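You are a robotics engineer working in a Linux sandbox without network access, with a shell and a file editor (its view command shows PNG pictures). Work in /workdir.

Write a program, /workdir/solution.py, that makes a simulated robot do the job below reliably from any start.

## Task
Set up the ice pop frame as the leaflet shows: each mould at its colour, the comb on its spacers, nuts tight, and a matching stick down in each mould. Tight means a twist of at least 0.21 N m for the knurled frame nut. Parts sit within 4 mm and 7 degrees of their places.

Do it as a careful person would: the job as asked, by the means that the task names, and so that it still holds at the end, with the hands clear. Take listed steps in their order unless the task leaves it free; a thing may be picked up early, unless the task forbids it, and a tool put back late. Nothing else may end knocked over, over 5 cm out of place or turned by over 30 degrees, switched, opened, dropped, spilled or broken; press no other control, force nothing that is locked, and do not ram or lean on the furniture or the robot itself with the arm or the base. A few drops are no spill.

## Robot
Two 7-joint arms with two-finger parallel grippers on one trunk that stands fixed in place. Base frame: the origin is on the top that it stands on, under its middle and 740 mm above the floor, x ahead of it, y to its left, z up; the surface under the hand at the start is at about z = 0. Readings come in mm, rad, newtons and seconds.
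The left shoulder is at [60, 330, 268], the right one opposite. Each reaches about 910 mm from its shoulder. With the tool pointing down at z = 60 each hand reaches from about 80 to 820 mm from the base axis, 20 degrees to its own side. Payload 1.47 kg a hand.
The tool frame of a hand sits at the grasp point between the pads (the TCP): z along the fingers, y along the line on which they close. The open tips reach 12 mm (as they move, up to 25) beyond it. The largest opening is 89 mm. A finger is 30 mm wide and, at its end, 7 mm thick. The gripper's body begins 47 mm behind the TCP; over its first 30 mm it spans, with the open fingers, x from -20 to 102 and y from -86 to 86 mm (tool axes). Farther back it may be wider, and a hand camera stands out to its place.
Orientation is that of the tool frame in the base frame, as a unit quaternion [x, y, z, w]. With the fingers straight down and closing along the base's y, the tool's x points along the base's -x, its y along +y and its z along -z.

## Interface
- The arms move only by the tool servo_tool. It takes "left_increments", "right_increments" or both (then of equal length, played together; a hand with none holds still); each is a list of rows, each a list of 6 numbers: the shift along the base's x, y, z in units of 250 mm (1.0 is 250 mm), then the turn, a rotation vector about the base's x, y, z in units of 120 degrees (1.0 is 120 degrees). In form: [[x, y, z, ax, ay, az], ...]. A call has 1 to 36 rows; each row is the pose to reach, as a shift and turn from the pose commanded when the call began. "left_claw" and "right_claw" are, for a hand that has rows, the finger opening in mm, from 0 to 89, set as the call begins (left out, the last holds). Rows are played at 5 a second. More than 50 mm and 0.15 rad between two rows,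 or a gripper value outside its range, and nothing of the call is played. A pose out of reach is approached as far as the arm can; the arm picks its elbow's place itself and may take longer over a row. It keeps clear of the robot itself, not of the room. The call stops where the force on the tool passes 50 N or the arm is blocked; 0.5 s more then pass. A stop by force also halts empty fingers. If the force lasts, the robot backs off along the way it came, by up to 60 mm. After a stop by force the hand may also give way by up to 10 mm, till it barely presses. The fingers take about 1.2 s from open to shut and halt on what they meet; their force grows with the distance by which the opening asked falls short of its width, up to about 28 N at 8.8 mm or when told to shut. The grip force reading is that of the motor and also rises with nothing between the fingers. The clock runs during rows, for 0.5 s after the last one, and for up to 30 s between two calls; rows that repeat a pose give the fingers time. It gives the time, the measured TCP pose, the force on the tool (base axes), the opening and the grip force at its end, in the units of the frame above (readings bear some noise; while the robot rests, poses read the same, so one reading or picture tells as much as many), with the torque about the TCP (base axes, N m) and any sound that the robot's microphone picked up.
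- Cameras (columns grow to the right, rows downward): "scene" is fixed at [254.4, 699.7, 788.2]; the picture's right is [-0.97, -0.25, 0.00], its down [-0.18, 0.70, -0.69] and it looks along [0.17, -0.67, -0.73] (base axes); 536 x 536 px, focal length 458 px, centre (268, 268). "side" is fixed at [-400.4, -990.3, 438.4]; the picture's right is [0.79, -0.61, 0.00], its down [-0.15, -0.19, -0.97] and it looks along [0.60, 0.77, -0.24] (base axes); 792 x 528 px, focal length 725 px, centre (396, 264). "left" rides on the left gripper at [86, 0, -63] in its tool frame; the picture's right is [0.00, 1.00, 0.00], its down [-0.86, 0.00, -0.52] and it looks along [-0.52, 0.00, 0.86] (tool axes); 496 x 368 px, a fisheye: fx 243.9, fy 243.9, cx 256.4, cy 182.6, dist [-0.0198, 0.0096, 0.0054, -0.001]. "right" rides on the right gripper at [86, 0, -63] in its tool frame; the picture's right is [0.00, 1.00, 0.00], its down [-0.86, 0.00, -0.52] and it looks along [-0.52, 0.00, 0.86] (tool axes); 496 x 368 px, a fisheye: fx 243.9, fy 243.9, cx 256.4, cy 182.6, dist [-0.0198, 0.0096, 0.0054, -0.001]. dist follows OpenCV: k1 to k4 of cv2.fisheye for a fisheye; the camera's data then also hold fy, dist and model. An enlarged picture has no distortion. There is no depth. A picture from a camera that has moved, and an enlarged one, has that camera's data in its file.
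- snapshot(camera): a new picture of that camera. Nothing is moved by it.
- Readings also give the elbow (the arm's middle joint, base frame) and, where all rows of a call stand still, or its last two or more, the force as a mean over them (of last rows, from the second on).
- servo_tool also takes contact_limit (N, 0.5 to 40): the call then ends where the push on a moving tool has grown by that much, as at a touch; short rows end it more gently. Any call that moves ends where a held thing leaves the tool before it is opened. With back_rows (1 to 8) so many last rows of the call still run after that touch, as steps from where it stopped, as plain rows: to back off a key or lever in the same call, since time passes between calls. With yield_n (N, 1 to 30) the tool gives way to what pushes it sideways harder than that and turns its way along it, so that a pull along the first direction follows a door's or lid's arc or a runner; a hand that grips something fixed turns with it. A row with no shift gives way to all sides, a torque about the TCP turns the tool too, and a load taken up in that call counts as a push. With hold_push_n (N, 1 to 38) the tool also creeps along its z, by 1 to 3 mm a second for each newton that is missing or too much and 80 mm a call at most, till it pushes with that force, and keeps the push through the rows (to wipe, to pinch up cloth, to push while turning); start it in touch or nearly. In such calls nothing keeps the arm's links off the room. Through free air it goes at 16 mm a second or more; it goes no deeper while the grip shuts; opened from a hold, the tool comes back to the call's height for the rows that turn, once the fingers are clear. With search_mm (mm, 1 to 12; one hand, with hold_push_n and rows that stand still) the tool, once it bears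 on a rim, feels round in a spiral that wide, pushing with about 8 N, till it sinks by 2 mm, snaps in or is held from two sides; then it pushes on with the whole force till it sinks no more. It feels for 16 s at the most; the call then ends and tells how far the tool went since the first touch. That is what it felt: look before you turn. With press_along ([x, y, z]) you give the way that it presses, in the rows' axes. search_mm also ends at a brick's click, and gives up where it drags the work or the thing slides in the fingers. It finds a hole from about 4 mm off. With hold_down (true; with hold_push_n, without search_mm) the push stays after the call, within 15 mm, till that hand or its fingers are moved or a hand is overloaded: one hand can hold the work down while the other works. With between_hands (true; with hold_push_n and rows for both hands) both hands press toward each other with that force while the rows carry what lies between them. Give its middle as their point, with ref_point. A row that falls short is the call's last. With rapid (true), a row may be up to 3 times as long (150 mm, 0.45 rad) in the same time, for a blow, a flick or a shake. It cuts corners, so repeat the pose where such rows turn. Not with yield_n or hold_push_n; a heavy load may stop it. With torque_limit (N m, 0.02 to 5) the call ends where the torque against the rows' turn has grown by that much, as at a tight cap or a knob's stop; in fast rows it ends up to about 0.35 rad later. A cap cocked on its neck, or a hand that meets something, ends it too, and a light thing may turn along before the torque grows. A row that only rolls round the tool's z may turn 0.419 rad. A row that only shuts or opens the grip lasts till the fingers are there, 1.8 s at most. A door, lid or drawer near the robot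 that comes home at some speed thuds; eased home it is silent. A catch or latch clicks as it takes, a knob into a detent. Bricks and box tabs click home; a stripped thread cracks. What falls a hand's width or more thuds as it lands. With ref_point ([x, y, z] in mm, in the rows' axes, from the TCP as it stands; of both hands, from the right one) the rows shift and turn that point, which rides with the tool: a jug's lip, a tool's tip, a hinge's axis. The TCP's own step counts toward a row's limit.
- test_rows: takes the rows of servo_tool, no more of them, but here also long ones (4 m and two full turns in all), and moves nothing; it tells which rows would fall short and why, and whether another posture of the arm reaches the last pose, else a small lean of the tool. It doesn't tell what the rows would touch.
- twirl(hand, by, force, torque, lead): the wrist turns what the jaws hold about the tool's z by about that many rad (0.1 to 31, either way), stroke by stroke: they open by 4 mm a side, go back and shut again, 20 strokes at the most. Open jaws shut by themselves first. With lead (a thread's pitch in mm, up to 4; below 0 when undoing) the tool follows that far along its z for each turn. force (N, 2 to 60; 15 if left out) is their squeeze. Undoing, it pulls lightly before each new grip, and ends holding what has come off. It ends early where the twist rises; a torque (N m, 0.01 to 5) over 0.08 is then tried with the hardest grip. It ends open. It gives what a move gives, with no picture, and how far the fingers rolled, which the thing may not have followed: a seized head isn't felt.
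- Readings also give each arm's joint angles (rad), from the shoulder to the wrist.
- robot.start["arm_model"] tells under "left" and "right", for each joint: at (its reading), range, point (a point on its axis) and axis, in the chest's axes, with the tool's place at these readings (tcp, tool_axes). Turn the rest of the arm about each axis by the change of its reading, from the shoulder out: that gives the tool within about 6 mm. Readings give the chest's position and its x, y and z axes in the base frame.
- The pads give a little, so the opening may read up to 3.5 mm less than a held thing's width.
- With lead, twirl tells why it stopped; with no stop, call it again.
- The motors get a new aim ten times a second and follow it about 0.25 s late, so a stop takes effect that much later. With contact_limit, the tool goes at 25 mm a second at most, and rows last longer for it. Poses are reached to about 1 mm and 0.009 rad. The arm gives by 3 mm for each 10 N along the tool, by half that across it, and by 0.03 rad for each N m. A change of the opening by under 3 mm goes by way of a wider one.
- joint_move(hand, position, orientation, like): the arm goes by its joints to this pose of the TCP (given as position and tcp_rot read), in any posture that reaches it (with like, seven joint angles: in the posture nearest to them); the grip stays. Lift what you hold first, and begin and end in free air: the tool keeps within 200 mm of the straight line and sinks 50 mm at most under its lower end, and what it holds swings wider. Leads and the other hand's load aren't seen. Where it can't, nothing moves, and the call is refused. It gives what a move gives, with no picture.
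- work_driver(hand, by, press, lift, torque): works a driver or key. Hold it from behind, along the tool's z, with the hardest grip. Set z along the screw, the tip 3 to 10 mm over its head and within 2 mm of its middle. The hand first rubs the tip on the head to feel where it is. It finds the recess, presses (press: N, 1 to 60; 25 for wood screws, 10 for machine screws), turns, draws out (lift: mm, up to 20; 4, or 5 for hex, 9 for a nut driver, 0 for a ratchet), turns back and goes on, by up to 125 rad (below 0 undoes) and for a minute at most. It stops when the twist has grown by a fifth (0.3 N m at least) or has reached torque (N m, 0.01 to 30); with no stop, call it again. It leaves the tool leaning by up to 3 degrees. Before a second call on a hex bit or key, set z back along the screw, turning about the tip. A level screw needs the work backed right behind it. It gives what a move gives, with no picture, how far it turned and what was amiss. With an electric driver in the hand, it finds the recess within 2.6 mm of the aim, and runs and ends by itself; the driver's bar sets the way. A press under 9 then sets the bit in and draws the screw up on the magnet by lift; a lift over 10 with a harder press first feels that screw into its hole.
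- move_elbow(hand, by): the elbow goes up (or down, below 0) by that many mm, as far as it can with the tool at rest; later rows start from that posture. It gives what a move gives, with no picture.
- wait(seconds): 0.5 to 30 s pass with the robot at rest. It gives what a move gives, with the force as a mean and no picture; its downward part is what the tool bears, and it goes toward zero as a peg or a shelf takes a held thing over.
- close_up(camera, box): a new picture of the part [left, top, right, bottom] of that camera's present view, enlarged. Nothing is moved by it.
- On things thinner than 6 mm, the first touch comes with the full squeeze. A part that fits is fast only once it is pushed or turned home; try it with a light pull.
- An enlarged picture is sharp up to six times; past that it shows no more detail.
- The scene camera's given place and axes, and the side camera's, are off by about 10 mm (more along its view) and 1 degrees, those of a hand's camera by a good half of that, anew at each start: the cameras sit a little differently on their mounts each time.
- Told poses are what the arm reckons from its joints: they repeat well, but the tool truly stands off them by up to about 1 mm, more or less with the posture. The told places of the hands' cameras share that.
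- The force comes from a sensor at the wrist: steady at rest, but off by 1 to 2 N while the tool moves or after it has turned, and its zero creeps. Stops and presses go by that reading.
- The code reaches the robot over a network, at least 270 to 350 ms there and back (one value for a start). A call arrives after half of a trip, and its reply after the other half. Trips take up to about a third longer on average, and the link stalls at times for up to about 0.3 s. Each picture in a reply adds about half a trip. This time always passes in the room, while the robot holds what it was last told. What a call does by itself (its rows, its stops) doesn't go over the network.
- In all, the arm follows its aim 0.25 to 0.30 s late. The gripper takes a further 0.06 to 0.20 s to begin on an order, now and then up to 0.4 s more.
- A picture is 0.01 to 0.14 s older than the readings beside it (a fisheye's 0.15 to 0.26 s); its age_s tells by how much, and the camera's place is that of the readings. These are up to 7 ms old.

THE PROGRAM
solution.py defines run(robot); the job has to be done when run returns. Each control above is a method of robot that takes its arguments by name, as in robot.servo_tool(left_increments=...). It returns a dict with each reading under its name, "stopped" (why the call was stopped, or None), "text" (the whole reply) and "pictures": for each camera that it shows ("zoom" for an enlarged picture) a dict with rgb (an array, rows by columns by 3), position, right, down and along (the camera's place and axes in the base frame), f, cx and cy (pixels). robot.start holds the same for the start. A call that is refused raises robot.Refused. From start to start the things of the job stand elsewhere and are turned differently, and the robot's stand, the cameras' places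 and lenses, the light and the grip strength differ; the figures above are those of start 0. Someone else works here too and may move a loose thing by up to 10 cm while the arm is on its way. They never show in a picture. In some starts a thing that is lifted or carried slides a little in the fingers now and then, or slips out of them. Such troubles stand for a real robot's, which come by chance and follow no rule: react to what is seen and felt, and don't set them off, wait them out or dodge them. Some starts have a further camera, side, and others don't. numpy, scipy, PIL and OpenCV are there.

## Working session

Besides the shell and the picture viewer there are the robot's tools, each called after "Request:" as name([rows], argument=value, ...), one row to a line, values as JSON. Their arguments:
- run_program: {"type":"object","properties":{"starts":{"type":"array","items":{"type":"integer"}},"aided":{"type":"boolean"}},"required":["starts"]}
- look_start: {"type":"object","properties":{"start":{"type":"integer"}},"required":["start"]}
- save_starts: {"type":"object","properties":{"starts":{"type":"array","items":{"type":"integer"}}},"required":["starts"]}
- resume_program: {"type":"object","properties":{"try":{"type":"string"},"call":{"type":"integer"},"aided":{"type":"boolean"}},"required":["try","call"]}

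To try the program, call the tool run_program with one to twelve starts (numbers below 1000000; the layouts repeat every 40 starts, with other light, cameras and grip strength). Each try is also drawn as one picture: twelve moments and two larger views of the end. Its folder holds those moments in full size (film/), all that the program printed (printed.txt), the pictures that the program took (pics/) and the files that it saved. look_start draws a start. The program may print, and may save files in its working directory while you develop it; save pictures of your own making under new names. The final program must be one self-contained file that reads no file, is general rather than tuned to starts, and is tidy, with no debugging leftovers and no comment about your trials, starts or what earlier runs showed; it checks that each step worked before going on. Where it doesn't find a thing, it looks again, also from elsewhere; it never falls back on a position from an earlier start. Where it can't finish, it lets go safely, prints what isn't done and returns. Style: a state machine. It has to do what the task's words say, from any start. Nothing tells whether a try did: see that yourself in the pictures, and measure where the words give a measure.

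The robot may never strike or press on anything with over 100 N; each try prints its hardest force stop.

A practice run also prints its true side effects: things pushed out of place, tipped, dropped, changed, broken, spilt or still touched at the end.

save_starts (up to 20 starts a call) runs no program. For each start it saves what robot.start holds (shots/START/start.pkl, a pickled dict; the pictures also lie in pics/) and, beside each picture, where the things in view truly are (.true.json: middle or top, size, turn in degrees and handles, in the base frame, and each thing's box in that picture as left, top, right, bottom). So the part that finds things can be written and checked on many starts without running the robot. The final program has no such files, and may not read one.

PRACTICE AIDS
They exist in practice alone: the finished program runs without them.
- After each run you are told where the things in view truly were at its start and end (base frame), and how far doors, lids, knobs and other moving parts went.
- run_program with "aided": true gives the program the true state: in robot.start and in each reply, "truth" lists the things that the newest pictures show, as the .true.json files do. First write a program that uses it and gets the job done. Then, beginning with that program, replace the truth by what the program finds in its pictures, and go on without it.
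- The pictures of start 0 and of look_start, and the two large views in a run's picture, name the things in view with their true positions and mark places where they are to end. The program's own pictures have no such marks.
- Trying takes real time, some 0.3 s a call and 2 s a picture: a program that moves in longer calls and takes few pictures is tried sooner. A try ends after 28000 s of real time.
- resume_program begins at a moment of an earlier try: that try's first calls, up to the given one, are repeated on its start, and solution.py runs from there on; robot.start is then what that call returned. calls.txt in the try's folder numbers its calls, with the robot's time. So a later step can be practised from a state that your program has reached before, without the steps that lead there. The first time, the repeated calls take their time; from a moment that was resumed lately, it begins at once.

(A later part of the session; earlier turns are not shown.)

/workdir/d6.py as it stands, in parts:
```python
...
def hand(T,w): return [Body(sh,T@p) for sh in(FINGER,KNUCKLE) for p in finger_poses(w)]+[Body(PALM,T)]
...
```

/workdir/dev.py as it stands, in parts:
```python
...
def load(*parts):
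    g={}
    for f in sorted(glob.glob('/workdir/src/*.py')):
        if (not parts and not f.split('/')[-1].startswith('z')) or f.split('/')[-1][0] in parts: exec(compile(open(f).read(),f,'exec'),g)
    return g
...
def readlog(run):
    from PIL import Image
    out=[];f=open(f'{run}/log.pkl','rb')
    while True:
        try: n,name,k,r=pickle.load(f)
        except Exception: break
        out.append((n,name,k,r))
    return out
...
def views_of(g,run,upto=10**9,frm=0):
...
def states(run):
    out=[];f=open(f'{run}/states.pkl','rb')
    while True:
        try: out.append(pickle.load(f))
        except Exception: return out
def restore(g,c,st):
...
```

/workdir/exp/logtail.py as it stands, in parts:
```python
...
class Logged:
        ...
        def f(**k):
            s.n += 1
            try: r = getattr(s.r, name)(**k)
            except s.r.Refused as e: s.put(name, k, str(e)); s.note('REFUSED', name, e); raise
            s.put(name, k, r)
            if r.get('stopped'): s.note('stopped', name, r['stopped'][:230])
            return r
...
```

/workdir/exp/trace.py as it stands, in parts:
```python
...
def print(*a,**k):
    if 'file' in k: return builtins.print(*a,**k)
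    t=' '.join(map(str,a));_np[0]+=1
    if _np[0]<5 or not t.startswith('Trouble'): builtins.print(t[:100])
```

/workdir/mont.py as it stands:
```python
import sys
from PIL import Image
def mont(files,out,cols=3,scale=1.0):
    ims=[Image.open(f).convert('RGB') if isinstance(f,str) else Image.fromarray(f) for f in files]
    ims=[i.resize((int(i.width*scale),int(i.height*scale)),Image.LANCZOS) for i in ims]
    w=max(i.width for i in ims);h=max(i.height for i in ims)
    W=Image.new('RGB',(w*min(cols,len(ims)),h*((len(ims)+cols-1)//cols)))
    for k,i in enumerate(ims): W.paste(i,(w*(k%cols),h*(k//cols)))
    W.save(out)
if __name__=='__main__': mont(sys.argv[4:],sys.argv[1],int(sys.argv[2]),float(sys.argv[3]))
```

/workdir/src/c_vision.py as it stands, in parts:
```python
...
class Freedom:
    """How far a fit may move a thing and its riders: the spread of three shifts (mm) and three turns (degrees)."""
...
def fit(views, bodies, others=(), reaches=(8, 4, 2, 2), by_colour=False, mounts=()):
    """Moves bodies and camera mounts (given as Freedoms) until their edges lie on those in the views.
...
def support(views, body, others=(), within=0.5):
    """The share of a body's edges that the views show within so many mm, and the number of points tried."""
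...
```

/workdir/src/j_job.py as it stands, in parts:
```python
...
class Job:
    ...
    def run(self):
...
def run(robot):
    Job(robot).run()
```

```bash
cd /workdir && python3 lg.py runs/024_start59 50 54 | cut -c1-250; python3 - <<'E'
from dev import *
L=readlog('runs/024_start59')
for n,name,k,r in L:
    if n in (53,): print(r['stopped'])
    if n in (249,): print(r['text'])
E
python3 d28.py runs/024_start*; cat ov.py; python3 ov.py runs/024_start83 1 347 348 396 397 428 429
```

```text
50 111.5 servo_tool left {'contact_limit': 5} rows 4 err [-0.9  1.1 -0.1] [-0.1  0.1 -0.2] pos [591.9, 317.6, 93.7] F [0.6, -0.2, -0.1] M [0.03, 0.09, 0.01] g 69.9 0.1 
51 113.8 servo_tool left {'left_claw': 0.0} rows 1 err [ 0.1 -0.1  0. ] [-0. -0.  0.] pos [592.0, 317.5, 93.7] F [0.5, 0.1, -0.2] M [-0.01, 0.07, 0.0] g 55.9 27.4 
52 test_rows left 
53 115.3 servo_tool left {} rows 1 err [-0.4  0.3 -0.7] [-0. -0.  0.] pos [591.6, 317.8, 108.0] F [0.0, -0.3, -0.7] M [0.05, 0.01, 0.0] g 55.9 0.2 
54 117.8 wait right {'seconds': 1.5}  pos [362.2, -24.5, 213.6] F [2.8, -0.5, -0.6] M [0.08, 0.42, -0.01] g 88.8 0.0 
None
left hand would fall short: row 15, 16, 17, 18, 19, 20, 21, 22, 23, 24, 25, 26, 27, 28, 29, 30 (row 15: the arm would meet the other arm; short by 31.0 mm and 0.052 rad; another posture of the arm reaches the last pose)
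024_start107 71 l 2 / 2  meet the robot's body gap 426 0 0 [ 0.5 -0.4 -0.1  3.1  0.1  1.   0.5] [ 0.4 -0.  -0.8  1.9] False
024_start107 80 r 2 / 2  meet the robot's body gap 30 -53 1 [ 1.5  0.8 -0.3  1.6  0.8  1.1  0.6] [-2.7  0.3 -0.1  1.2] False
024_start107 90 l 2 / 2  meet the robot's body gap 384 -1 -31 [ 0.4 -0.4  0.   3.1  0.1  1.  -2.7] [ 1.1  0.  -0.8  1.9] False
024_start107 97 r 2 / 2  meet the robot's body gap 31 -77 1 [ 1.3  0.7 -0.   1.6  0.6  1.  -2.4] [ 1.2 -0.8  0.2  1.9] False
024_start107 104 l 2 / 2  meet the robot's body gap 415 1 1 [-0.2 -0.5  0.7  3.   0.5  1.1  0.2] [ 0.4  0.  -0.7  1.9] False
024_start107 108 r 27 / 32 uld meet the other arm gap 4 -53 0 [ 1.3  0.6 -0.2  1.2  0.6  1.5  0.9] [-1.8  0.  -1.   1.9] False
024_start107 115 l 2 / 2  meet the robot's body gap 415 0 0 [ 0.1 -0.4  0.3  3.1  0.3  1.  -2.8] [ 0.4  0.  -0.7  1.9] False
024_start107 123 r 2 / 2  meet the robot's body gap 30 -77 1 [ 1.2  0.7  0.1  1.6  0.5  1.  -2.4] [-2.7  0.3 -0.1  1.2] False
024_start107 131 l 2 / 2  meet the robot's body gap 353 -1 -7 [-0.2 -0.5  0.8  3.   0.5  1.1  0.2] [ 0.6  0.  -0.3  1.9] False
024_start107 137 r 2 / 2  meet the robot's body gap 31 -53 1 [ 1.3  0.7 -0.   1.6  0.6  1.   0.7] [-1.8 -0.  -0.9  1.9] False
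024_start107 146 l 2 / 2  meet the robot's body gap 251 -1 -53 [ 0.1 -0.5  0.4  3.1  0.3  1.  -2.8] [ 1.   0.3 -0.4  1.2] False
024_start107 151 r 24 / 24 uld meet the other arm gap 8 -7 0 [ 0.9  0.6  0.3  1.5  0.3  1.1 -1.9] [-1.1 -0.  -1.3  1.9] False
024_start107 154 l 2 / 2  meet the robot's body gap 250 -1 -53 [-0.3 -0.6  0.8  3.   0.6  1.1  0.1] [ 1.   0.3 -0.4  1.2] False
024_start107 160 r 2 / 2  meet the robot's body gap 30 -53 1 [ 1.3  0.7 -0.   1.6  0.6  1.   0.7] [-1.5 -0.  -0.9  1.9] False
024_start49 302 r 13 / 14 uld meet the other arm gap -14 -9 0 [ 1.   0.8  0.6  1.1 -0.2  1.4  1.5] [-0.9  0.   0.9  1.9] False
024_start55 191 l 2 / 7  meet the robot's body gap 32 -9 6 [ 1.4  0.8 -0.1  1.3  0.5  1.1  1.3] [-0.   0.  -0.7  1.9] False
024_start59 193 l 22 / 27 uld meet the other arm gap 11 -9 0 [ 1.4  0.3 -0.1  1.8  0.2  1.   1.6] [-1.  -0.  -1.4  1.9] False
024_start59 249 l 15 / 32 uld meet the other arm gap 25 1 13 [-0.9  0.4 -0.9  1.2  0.3  1.7  1.8] [1.2 1.  0.2 1. ] False
runs/024_start83 124 servo_tool REFUSED row 2 steps farther than a row can; nothing moved
from dev import *
import sys
g=load();run=sys.argv[1];ims=[]
for a in sys.argv[3:]:
    n=int(a.rstrip('br'));c,V,p=at(g,run,n,'b' in a)
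    ims.append(overlay(g,V[0],[] if 'r' in a else c.things+[b for b in V[0].robot_bodies if b.shape is g['FINGER']],c.things))
mont(ims,'v/a.png',int(2/float(sys.argv[2])),float(sys.argv[2]))
```

View /workdir/v/a.png

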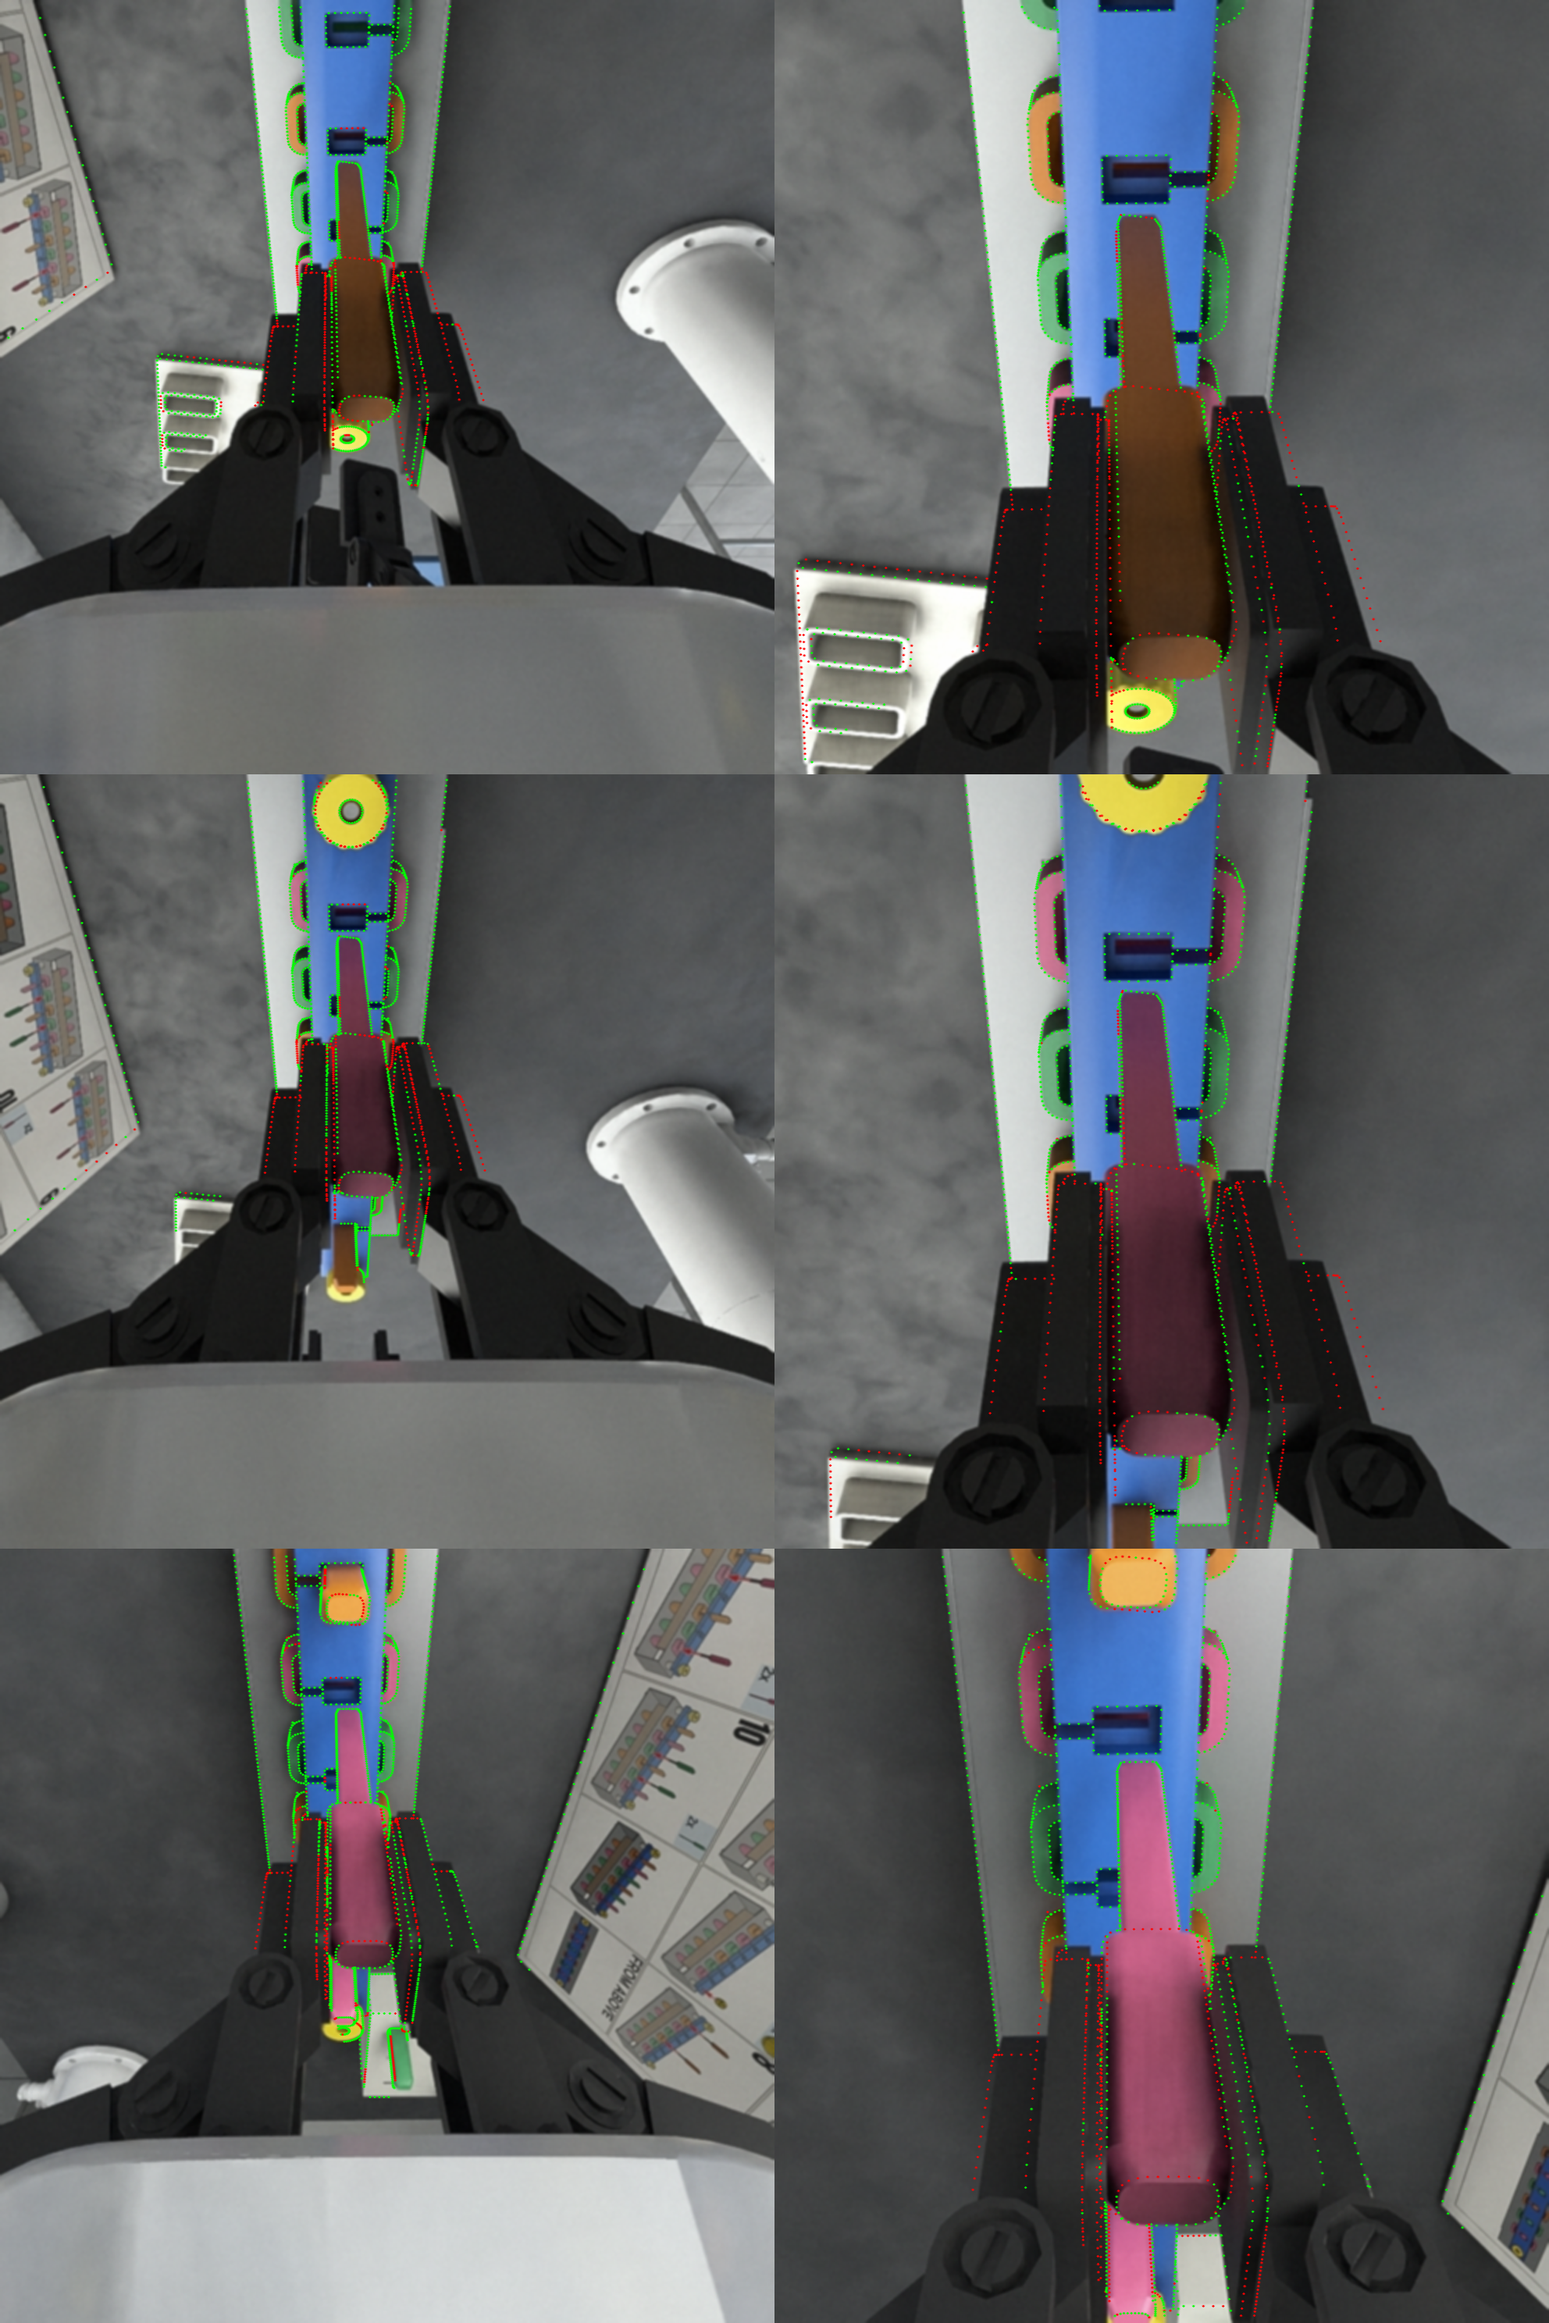

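```bash
cd /workdir && grep -h survey runs/024_start*/notes.txt | cut -c1-170; cat src/c_vision.py; grep -n "def shift_mount" -A32 src/d_search.py; cat d23.py
```

```text
 49   113 survey cpu 39 (305.2 -37.0 0.0|-0.0 0.0 -96.2) (-2.0 1.6 3.7|-0.3 0.6 0.1) (1.1 -1.0 -4.7|-0.5 -0.2 0.4) missing 0 [] []
 50   119 survey cpu 40 (372.7 -40.7 0.0|-0.0 -0.0 -88.3) (2.2 2.9 4.1|0.2 -0.1 0.1) (0.9 -4.1 11.7|0.3 0.3 -0.5) missing 0 [] ['pink mould(318.2 188.5 5.0|6.8 20.5 -76.0
 61   128 survey cpu 38 (395.1 34.6 0.0|-0.0 -0.0 -82.8) (4.9 -6.0 -11.1|-0.0 -0.0 -0.4) (5.8 7.7 8.6|0.2 -0.4 0.7) missing 0 [] []
 50   108 survey cpu 40 (276.3 -76.5 0.0|-0.0 -0.0 -87.1) (3.1 3.6 0.3|0.2 0.0 0.3) (-0.9 2.4 -6.8|-0.5 -0.2 -0.7) missing 0 [] []
 45   100 survey cpu 39 (333.2 -17.5 0.0|0.0 0.0 -90.9) (-3.2 4.0 9.8|0.0 -0.4 -0.3) (1.5 2.5 -1.3|0.2 0.1 -0.2) missing 0 [] []
 53   127 survey cpu 39 (296.0 -71.2 0.0|-0.0 -0.0 -88.7) (-3.1 5.5 -4.4|0.3 -0.6 0.5) (3.5 -3.0 -2.1|0.4 0.0 0.3) missing 0 [] []
 41    97 survey cpu 49 (391.5 132.0 0.0|-0.0 -0.0 -144.1) (-1.8 1.2 -1.6|0.1 0.5 -0.3) (3.1 7.0 16.9|0.6 0.0 -0.1) missing 0 [] []
 66   141 survey cpu 42 (407.5 136.9 0.0|-0.0 -0.0 -141.4) (-2.6 3.6 6.1|-0.3 0.2 -0.1) (2.4 3.8 16.6|0.5 -1.0 -0.3) missing 0 [] []
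 47   101 survey cpu 37 (314.0 -62.8 0.0|-0.0 -0.0 -89.2) (-5.2 0.9 7.4|0.4 0.4 0.3) (1.3 -0.2 5.3|0.3 0.2 -0.2) missing 0 [] []
 48    99 survey cpu 39 (399.9 -231.9 0.0|-0.0 -0.0 -101.7) (-5.7 -0.4 1.3|0.4 -0.7 0.3) (-1.1 -4.8 4.0|0.0 -0.0 0.2) missing 0 [] []
 49   107 survey cpu 39 (355.3 170.5 0.0|0.0 0.0 -90.0) (-1.2 2.5 5.3|0.1 -0.8 0.4) (-7.1 -0.5 -8.5|-0.2 -0.1 0.5) missing 0 [] []
 53   110 survey cpu 39 (358.8 18.0 0.0|0.0 -0.0 99.1) (3.1 -7.8 -4.1|-0.2 -0.2 0.8) (1.6 -0.4 1.9|-0.6 0.3 -0.1) missing 0 [] ['green mould(402.7 274.5 8.0|-9.5 -45.8 69


# ---------------------------------------------------------------- pictures

HUES = {"orange": (12, 42), "yellow": (43, 70), "green": (105, 175), "blue": (200, 245), "pink": (305, 357)}
COLOURS = ["dark", "white"] + list(HUES)
BALL_POINTS = 1.08 * unit(np.array([v for v in itertools.product((-1, 0, 1), repeat=3) if any(v)], float))


class Body:
    """A shape somewhere in the room. One that moves between views may be there only in one of them."""

    def __init__(self, shape, pose, colour=None, only_in=None):
        self.shape, self.pose, self.colour, self.only_in = shape, pose, colour, only_in

    @property
    def middle(self):
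        return apply(self.pose, self.shape.middle)

    @property
    def heights(self):
        return apply(self.pose, self.shape.corners)[:, 2]

    def hides(self, eye, points):
        back = inverse(self.pose)
        return self.shape.hides(apply(back, eye), apply(back, points))


class Mount:
    """How a camera truly sits, from where it is said to sit."""

    def __init__(self):
        self.pose = np.eye(4)


class View:
    """A picture without distortion, with its camera, and the robot's parts as bodies and balls."""

    def __init__(self, picture, mount, robot_bodies=(), balls=NO_BALLS):
        self.rgb = cv2.GaussianBlur(np.asarray(picture["rgb"], np.float32), (0, 0), 0.7)
        self.size = np.array(self.rgb.shape[1::-1])
        self.told = camera_pose(picture)
        self.f = picture["f"]
        self.centre = np.array([picture["cx"], picture["cy"]]) - 0.5
        self.mount, self.robot_bodies = mount, list(robot_bodies)
        local = apply(inverse(self.told), balls[:, :3])
        aside = np.abs(local[:, :2]) - 1.6 * balls[:, 3:]
        self.balls = balls[np.all(aside * self.f < local[:, 2:] * self.size / 2, axis=1) & (local[:, 2] > 0)]
        self.colours = sort_colours(self.rgb)

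    @property
    def pose(self):
        return self.told @ self.mount.pose

    @property
    def eye(self):
        return self.pose[:3, 3]

    @property
    def fingers(self):
        return [Body(FINGER, body.pose, "dark", only_in=self) for body in self.robot_bodies if body.shape is FINGER]

    def project(self, points):
        local = apply(inverse(self.pose), points)
        return self.centre + self.f * local[..., :2] / np.maximum(local[..., 2:], 1.0)

    def at_height(self, pixels, z):
        """The points at height z that these pixels show."""
        rays = np.c_[(pixels - self.centre) / self.f, np.ones(len(pixels))] @ self.pose[:3, :3].T
        return self.eye + rays * (z - self.eye[2]) / np.minimum(rays[:, 2:], -0.01)

    def holds(self, pixels, border=0):
        return np.all((pixels >= border) & (pixels <= self.size - 1 - border), axis=-1)

    def behind_arm(self, points):
        rays, centres = points - self.eye, self.balls[:, :3] - self.eye
        along = np.clip(unit(rays) @ centres.T, 0, norm(rays)[:, None])
        apart = np.sum(centres ** 2, axis=1) - 2 * along * (unit(rays) @ centres.T) + along ** 2
        return np.any(apart < self.balls[:, 3] ** 2, axis=1)

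    def shows(self, points, bodies=()):
        shown = self.holds(self.project(points), 5) & ~self.behind_arm(points)
        for body in itertools.chain(bodies, self.robot_bodies):
            shown &= ~body.hides(self.eye, points)
        return shown

    def scale(self, point):
        """Pixels for each mm at this point."""
        return self.f / max(apply(inverse(self.pose), point)[2], 40.0)

    def mask(self, colour):
        return self.colours == COLOURS.index(colour)

    def covered(self, bodies, grow=0, balls=()):
        """The pixels that these bodies and balls cover, grown by so many."""
        clouds = [apply(body.pose, solid.corners) for body in bodies for solid in body.shape.solids]
        covered = np.zeros(self.colours.shape, np.uint8)
        for cloud in clouds + [ball[:3] + ball[3] * BALL_POINTS for ball in balls]:
            if apply(inverse(self.pose), cloud)[:, 2].max() > 20:
                corners = np.int32(np.clip(self.project(cloud), -9000, 9000) * 8)
                cv2.fillConvexPoly(covered, cv2.convexHull(corners), 1, shift=3)
        return cv2.dilate(covered, np.ones((2 * grow + 1,) * 2, np.uint8)) > 0

    def open_pixels(self, bodies=(), grow=1):
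        return ~self.covered(self.robot_bodies, 3, self.balls) & ~self.covered(bodies, grow)


def camera_pose(picture):
    pose = shift(picture["position"])
    axes = np.column_stack([picture["right"], picture["down"], picture["along"]])
    pose[:3, :3] = Rotation.from_matrix(axes).as_matrix()
    return pose


def sort_colours(rgb):
    """Each pixel's index in COLOURS, once the cast of the grey surroundings is taken out."""
    some = rgb[::4, ::4].reshape(-1, 3)
    grey = some[(np.ptp(some, axis=1) < 0.25 * some.max(1)) & (some.max(1) > 35) & (some.max(1) < 245)]
    cast = grey.mean(0) if len(grey) > 200 else np.ones(3)
    hue, strength, value = cv2.split(cv2.cvtColor(rgb * np.float32(cast.mean() / cast), cv2.COLOR_RGB2HSV))
    table_value = np.percentile(grey.max(1), 35) if len(grey) > 200 else 80
    nearby = cv2.medianBlur(np.uint8(np.minimum(value, 255)), 45)
    colours = np.uint8((strength < 0.27) & (value > np.minimum(np.clip(1.55 * table_value, 85, 150), 1.22 * nearby + 6)))
    vivid = (strength > 0.27) & (strength * value > 14)
    for name, (low, high) in HUES.items():
        colours[vivid & (hue >= low) & (hue <= high) & ((name != "blue") | (strength > 0.42))] = COLOURS.index(name)
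    return colours


def sample(image, pixels):
    pixels = np.float32(pixels)
    return cv2.remap(image, pixels[..., 0], pixels[..., 1], cv2.INTER_LINEAR, borderMode=cv2.BORDER_REPLICATE)


# ---------------------------------------------------------------- fitting shapes to pictures

class Trace:
    """The edges that a body should show in a view, and what the picture holds across each of them."""

    def __init__(self, view, body, others, reach, by_colour=False):
        shape, camera = body.shape, view.pose
        eye = apply(inverse(body.pose), camera[:3, 3])
        sight = eye - shape.points
        front_a = np.sum(shape.face_a * sight, axis=1) > 0
        front_b = np.sum(shape.face_b * sight, axis=1) > 0
        outline = front_a != front_b
        index = np.flatnonzero(outline if by_colour else outline | (shape.sharp & front_a))
        index = index[view.holds(view.project(apply(body.pose, shape.points[index])), 3) & (body.only_in in (None, view))]
        index = index[~shape.hides(eye, shape.points[index]) | shape.on_rim[index]]
        index = index[~view.behind_arm(apply(body.pose, shape.points[index]))]
        if by_colour:
            beside = shape.points[index] + 0.6 * (shape.face_a + shape.face_b)[index]
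            index = index[~shape.hides(eye, eye + 3 * (beside - eye))]
        for other in itertools.chain(others, view.robot_bodies):
            if other is not body and len(index) and may_overlap(camera[:3, 3], body, other):
                index = index[~other.hides(camera[:3, 3], apply(body.pose, shape.points[index]))]
        self.index, self.reach = index, reach
        if not len(index):
            return
        axes = body.pose[:3, :3].T
        self.points = apply(body.pose, shape.points[index])
        self.pixels = view.project(self.points)
        along = unit(view.project(self.points + 0.1 * shape.tangents[index] @ axes) - self.pixels)
        outward = view.project(self.points + 0.1 * (shape.face_a + shape.face_b)[index] @ axes) - self.pixels
        self.across = across = along[:, ::-1] * [1, -1]
        across[np.sum(across * outward, axis=1) < 0] *= -1
        local = apply(inverse(camera), self.points)
        slope = np.c_[across, -np.sum(across * local[:, :2], axis=1) / local[:, 2]]
        self.gain = (slope * view.f / local[:, 2:]) @ camera[:3, :3].T
        line = self.pixels[:, None] + np.arange(-reach - 2, reach + 3)[:, None] * across[:, None]
        image = np.float32(view.mask(body.colour)) if by_colour else view.rgb
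        profile = sum(sample(image, line + k * along[:, None]) for k in (-1.5, 0, 1.5)) / 3
        if by_colour:
            profile = ndimage.gaussian_filter1d(profile, 1.0, axis=1)
            self.contrast = 10 * np.maximum(profile[:, :-2] - profile[:, 2:], 0)
        else:
            change = norm(profile[:, 2:] - profile[:, :-2])
            self.contrast = change / (3 + 0.035 * profile[:, 1:-1].mean(2))

    def edges(self):
        """For each point, how many pixels off its likeliest edge lies, and how clear that is (0 to 1)."""
        before, here, after = self.contrast[:, :-2], self.contrast[:, 1:-1], self.contrast[:, 2:]
        steps = np.arange(-self.reach, self.reach + 1)
        peak = (here >= before) & (here > after) & (here > 0.8)
        clear = np.where(peak, here / (here + 2), 0)
        best = np.argmax(clear * np.exp(-np.square(steps / self.reach)), axis=1)
        pick = np.arange(len(best)), best
        a, b, c = before[pick], here[pick], after[pick]
        return steps[best] + np.clip(0.5 * (c - a) / np.maximum(2 * b - a - c, 1e-6), -0.5, 0.5), clear[pick]


def may_overlap(eye, a, b):
    to_a, to_b = a.middle - eye, b.middle - eye
    far_a, far_b = np.sqrt(to_a @ to_a), np.sqrt(to_b @ to_b)
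    if far_a < a.shape.radius or far_b < b.shape.radius:
        return True
    return to_a @ to_b > far_a * far_b * np.cos(np.arcsin(a.shape.radius / far_a) + np.arcsin(b.shape.radius / far_b))


class Freedom:
    """How far a fit may move a thing and its riders: the spread of three shifts (mm) and three turns (degrees)."""

    def __init__(self, thing, spread, axes=None, riders=()):
        self.things = [thing, *riders]
        self.spread = np.array(spread, float) * [1, 1, 1, DEG, DEG, DEG] + 1e-7
        self.axes = shift(thing.middle) if axes is None else axes
        self.first = [thing.pose for thing in self.things]
        self.moved = np.zeros(6)

    def move(self, step):
        self.moved += step
        for thing, first in zip(self.things, self.first):
            thing.pose = self.axes @ shift(self.moved[:3]) @ turn(self.moved[3:]) @ inverse(self.axes) @ first


def pixel_rates(trace, axes):
    """How the traced edges move in the picture with shifts along and turns about these axes."""
    lever = np.cross(trace.points - axes[:3, 3], trace.gain)
    return np.c_[trace.gain @ axes[:3, :3], lever @ axes[:3, :3]]


ON_TABLE = (30, 30, 0, 0, 0, 20)
ANY_WAY = (30, 30, 30, 20, 20, 20)
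ARM_ERROR = np.array([0.4, 0.4, 0.4, 0.06 * DEG, 0.06 * DEG, 0.06 * DEG])


def fit(views, bodies, others=(), reaches=(8, 4, 2, 2), by_colour=False, mounts=()):
    """Moves bodies and camera mounts (given as Freedoms) until their edges lie on those in the views.

    With several views, each camera may also stand a little off its told place.
    """
    free = list(bodies) + list(mounts)
    size = 6 * len(free)
    stiffness = np.concatenate([f.spread for f in free]) ** -2
    slack = np.diag((ARM_ERROR * (1 if len(views) > 1 else 1e-3)) ** -2)
    for reach in reaches:
        equations = []
        for view in views:
            rows = []
            for k, body, thing in [(k, body, thing) for k, body in enumerate(bodies) for thing in body.things]:
                trace = Trace(view, thing, others, reach, by_colour)
                if len(trace.index):
                    rates = np.zeros((len(trace.index), size + 6))
                    rates[:, 6 * k:6 * k + 6] = pixel_rates(trace, body.axes @ shift(body.moved[:3]))
                    rates[:, size:] = -pixel_rates(trace, view.pose)
                    for j, mount in enumerate(mounts, len(bodies)):
                        if view.mount in mount.things:
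                            rates[:, 6 * j:6 * j + 6] = -pixel_rates(trace, view.told @ mount.axes)
                    rows.append((rates, *trace.edges()))
            if rows:
                equations.append([np.concatenate(column) for column in zip(*rows)])
        errors = [offsets for _, offsets, _ in equations]
        for tolerance in (0.7 * reach, 0.45 * reach, 0.3 * reach, 0.3 * reach):
            matrix = np.diag(stiffness)
            pull = -stiffness * np.concatenate([f.moved for f in free])
            own_shares = []
            for (rates, offsets, clear), error in zip(equations, errors):
                weight = clear / np.square(1 + np.square(error / tolerance)) / max(1.0, 0.3 * reach) ** 2
                sums = (rates.T * weight) @ np.c_[rates, offsets]
                own = np.linalg.solve(sums[size:, size:-1] + slack, sums[size:])
                rest = sums[:size] - sums[:size, size:-1] @ own
                matrix += rest[:, :size]
                pull += rest[:, -1]
                own_shares.append(own)
            step = np.linalg.solve(matrix, pull)
            errors = [offsets - rates @ np.r_[step, own[:, -1] - own[:, :size] @ step]
                      for (rates, offsets, _), own in zip(equations, own_shares)]
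        for k, freedom in enumerate(free):
            freedom.move(step[6 * k:6 * k + 6])


def slide(views, body, others, span, directions=(X, Y), by_colour=False):
    """Shifts a body by up to span along two directions, to where most of its edges meet edges."""
    steps = np.linspace(-span, span, 41)
    moves = (steps[:, None, None] * directions[0] + steps[None, :, None] * directions[1]).reshape(-1, 3)
    votes = np.zeros(len(moves))
    for view in views:
        probe = Trace(view, body, others, 1, by_colour)
        if not len(probe.index):
            continue
        reach = int(np.clip(1.2 * span * np.median(norm(probe.gain)), 3, 150))
        trace = Trace(view, body, others, reach, by_colour)
        clear = ndimage.maximum_filter1d(trace.contrast / (trace.contrast + 2), 1 + 2 * (reach // 25), axis=1)
        clear = ndimage.gaussian_filter1d(clear, 0.5 + reach / 40, axis=1)
        clear = np.pad(clear - clear.mean(1, keepdims=True), ((0, 0), (1, 1)))
        column = np.clip(np.rint(trace.gain @ moves.T).astype(int) + reach + 2, 0, 2 * reach + 4)
        votes += np.take_along_axis(clear, column, axis=1).sum(0)
    body.pose = shift(moves[np.argmax((votes + 1e-6) * (1 - 0.1 * norm(moves) / span))]) @ body.pose


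def shift_mount(mount, views):
    """Shifts a hand camera's mount to where the outlines of its fingers are dark inside and lighter outside."""
    mount.pose, votes = np.eye(4), 0
    moves = np.array(list(itertools.product(range(-16, 17), range(-16, 17), range(-26, 27, 2))), np.float32)
    for view in (view for view in views if view.mount is mount):
        shade = np.log(view.rgb.max(2) + 20)
        for finger in view.fingers:
            trace = Trace(view, finger, [], 1, by_colour=True)
            local = np.float32(apply(inverse(view.pose), trace.points[::2])) - moves[:, None]
            pixels, step = view.centre + view.f * local[..., :2] / local[..., 2:], 2 * trace.across[::2]
            votes = votes + np.tanh(3 * (sample(shade, pixels + step) - sample(shade, pixels - step))).sum(1)
    mount.pose = shift(moves[np.argmax(votes)])


def support(views, body, others=(), within=0.5):
    """The share of a body's edges that the views show within so many mm, and the number of points tried."""
    found = tried = 0
    for view in views:
        trace = Trace(view, body, others, int(np.clip(1.5 * within * view.scale(body.middle), 4, 12)))
        if len(trace.index):
            offsets, clear = trace.edges()
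            found += np.sum((clear > 0) & (np.abs(offsets) < np.maximum(1.2, within * norm(trace.gain))))
            tried += len(offsets)
    return found / max(tried, 1), tried
from dev import *
import sys,time
g=load();globals().update(g)
for run in sys.argv[1:]:
    st=states(run)[0];c,V=views_of(g,run,st[0]);Lk=Lookout(c);t=time.time()
    restore(g,c,st);c.things=[];c.frame=None
    for a in c.arms: a.mount.pose=np.eye(4)
    Q=list(V)
    def look(points,far,views,*a,**k):
        if not Q: raise NoWay('out of views')
        views.append(Q.pop(0))
    Lk.look=look
    try: lab=Lk.survey()
    except Trouble as e: print('  TROUBLE',e)
    tips=apply(inverse(CAMERA),[0,0,60])
    print(run[5:],*['%s %s fr %.2f'%((apply(inverse(a.mount.pose),tips)-apply(inverse(m),tips)).round(1),(turn_between(a.mount.pose,m)/DEG).round(2),support([v for v in V[9:15] if v.arm is a],c.frame,c.things)[0]) for a,m in zip(c.arms,st[3])],len(c.things),len(Q),'%.0fs'%(time.time()-t),flush=True)
```

```bash
cd /workdir && nproc && cat > d32.py <<'E'
from dev import *
import sys
g=load();globals().update(g)
def one(run):
    st=states(run)[0];c,V=views_of(g,run,st[0]+120);restore(g,c,st);out=run[5:]
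    for a in c.arms:
        W=[v for v in V if v.arm is a]
        S=[v for v in W if v.n<=st[0]]
        sup=np.mean([support([v],f,[],0.5)[0] for v in S for f in v.fingers])
        # where do the fingers want to be
        F=[Freedom(f,(3,3,3,0,0,0),v.tool) for v in S for f in v.fingers]
        fit(S,F,[],(8,5,3,2))
        m=np.median([f.moved[:3] for f in F],0)
        out+='  %s n%d near %d sup %.2f move %s'%(a.hand[0],len(S),sum(v.arm is a for v in [v for v in V if v.n<=st[0]][9:15]),sup,m.round(1))
    return out
from multiprocessing import Pool
with Pool(4) as p:
    for o in p.imap(one,sys.argv[1:]): print(o)
E
python3 d32.py runs/024_start*; python3 ov.py runs/024_start83 0.5 $(python3 - <<'E'
from dev import *
print(*[n for n,name,k,r in readlog('runs/024_start83') if name=='close_up' and n<=49 and k['camera']=='right'])
E
)
```

```text
2
024_start107  l n7 near 3 sup 0.55 move [ 0.2 -0.4  0.2]  r n8 near 3 sup 0.58 move [ 0.1 -0.   0.1]
024_start112  l n7 near 3 sup 0.66 move [ 0.4  0.  -0.1]  r n8 near 3 sup 0.55 move [ 0.3 -0.2  0.1]
024_start49  l n7 near 3 sup 0.68 move [-0.4  0.1 -0. ]  r n9 near 3 sup 0.58 move [0.2 0.6 0. ]
024_start55  l n7 near 3 sup 0.59 move [ 0.3 -0.1  0.3]  r n8 near 3 sup 0.54 move [ 0.2 -0.6  0.1]
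024_start59  l n7 near 3 sup 0.63 move [ 0.  -0.   0.4]  r n8 near 3 sup 0.60 move [ 0.2 -0.4  0.2]
024_start62  l n7 near 3 sup 0.55 move [0.3 0.4 0.4]  r n8 near 3 sup 0.63 move [-0.2  0.2  0.6]
024_start65  l n5 near 0 sup 0.51 move [ 0.4 -0.4  1. ]  r n7 near 3 sup 0.66 move [-0.2  0.1 -1.1]
024_start76  l n9 near 3 sup 0.61 move [ 0.2 -0.6  0. ]  r n6 near 3 sup 0.65 move [ 0.2 -0.2 -0.2]
024_start77  l n8 near 3 sup 0.60 move [-0.2 -0.2  0.2]  r n7 near 3 sup 0.59 move [-0.1  0.3  0.1]
024_start79  l n7 near 3 sup 0.53 move [ 0.3 -0.1  0.4]  r n8 near 3 sup 0.56 move [ 0.1 -0.8  0.6]
024_start83  l n8 near 3 sup 0.57 move [ 0.1 -0.2 -0. ]  r n7 near 3 sup 0.60 move [-0.3  0.1  0.3]
024_start86  l n7 near 3 sup 0.63 move [ 0.1 -0.1  0.2]  r n8 near 3 sup 0.57 move [ 0.2 -0.1  0.3]
```

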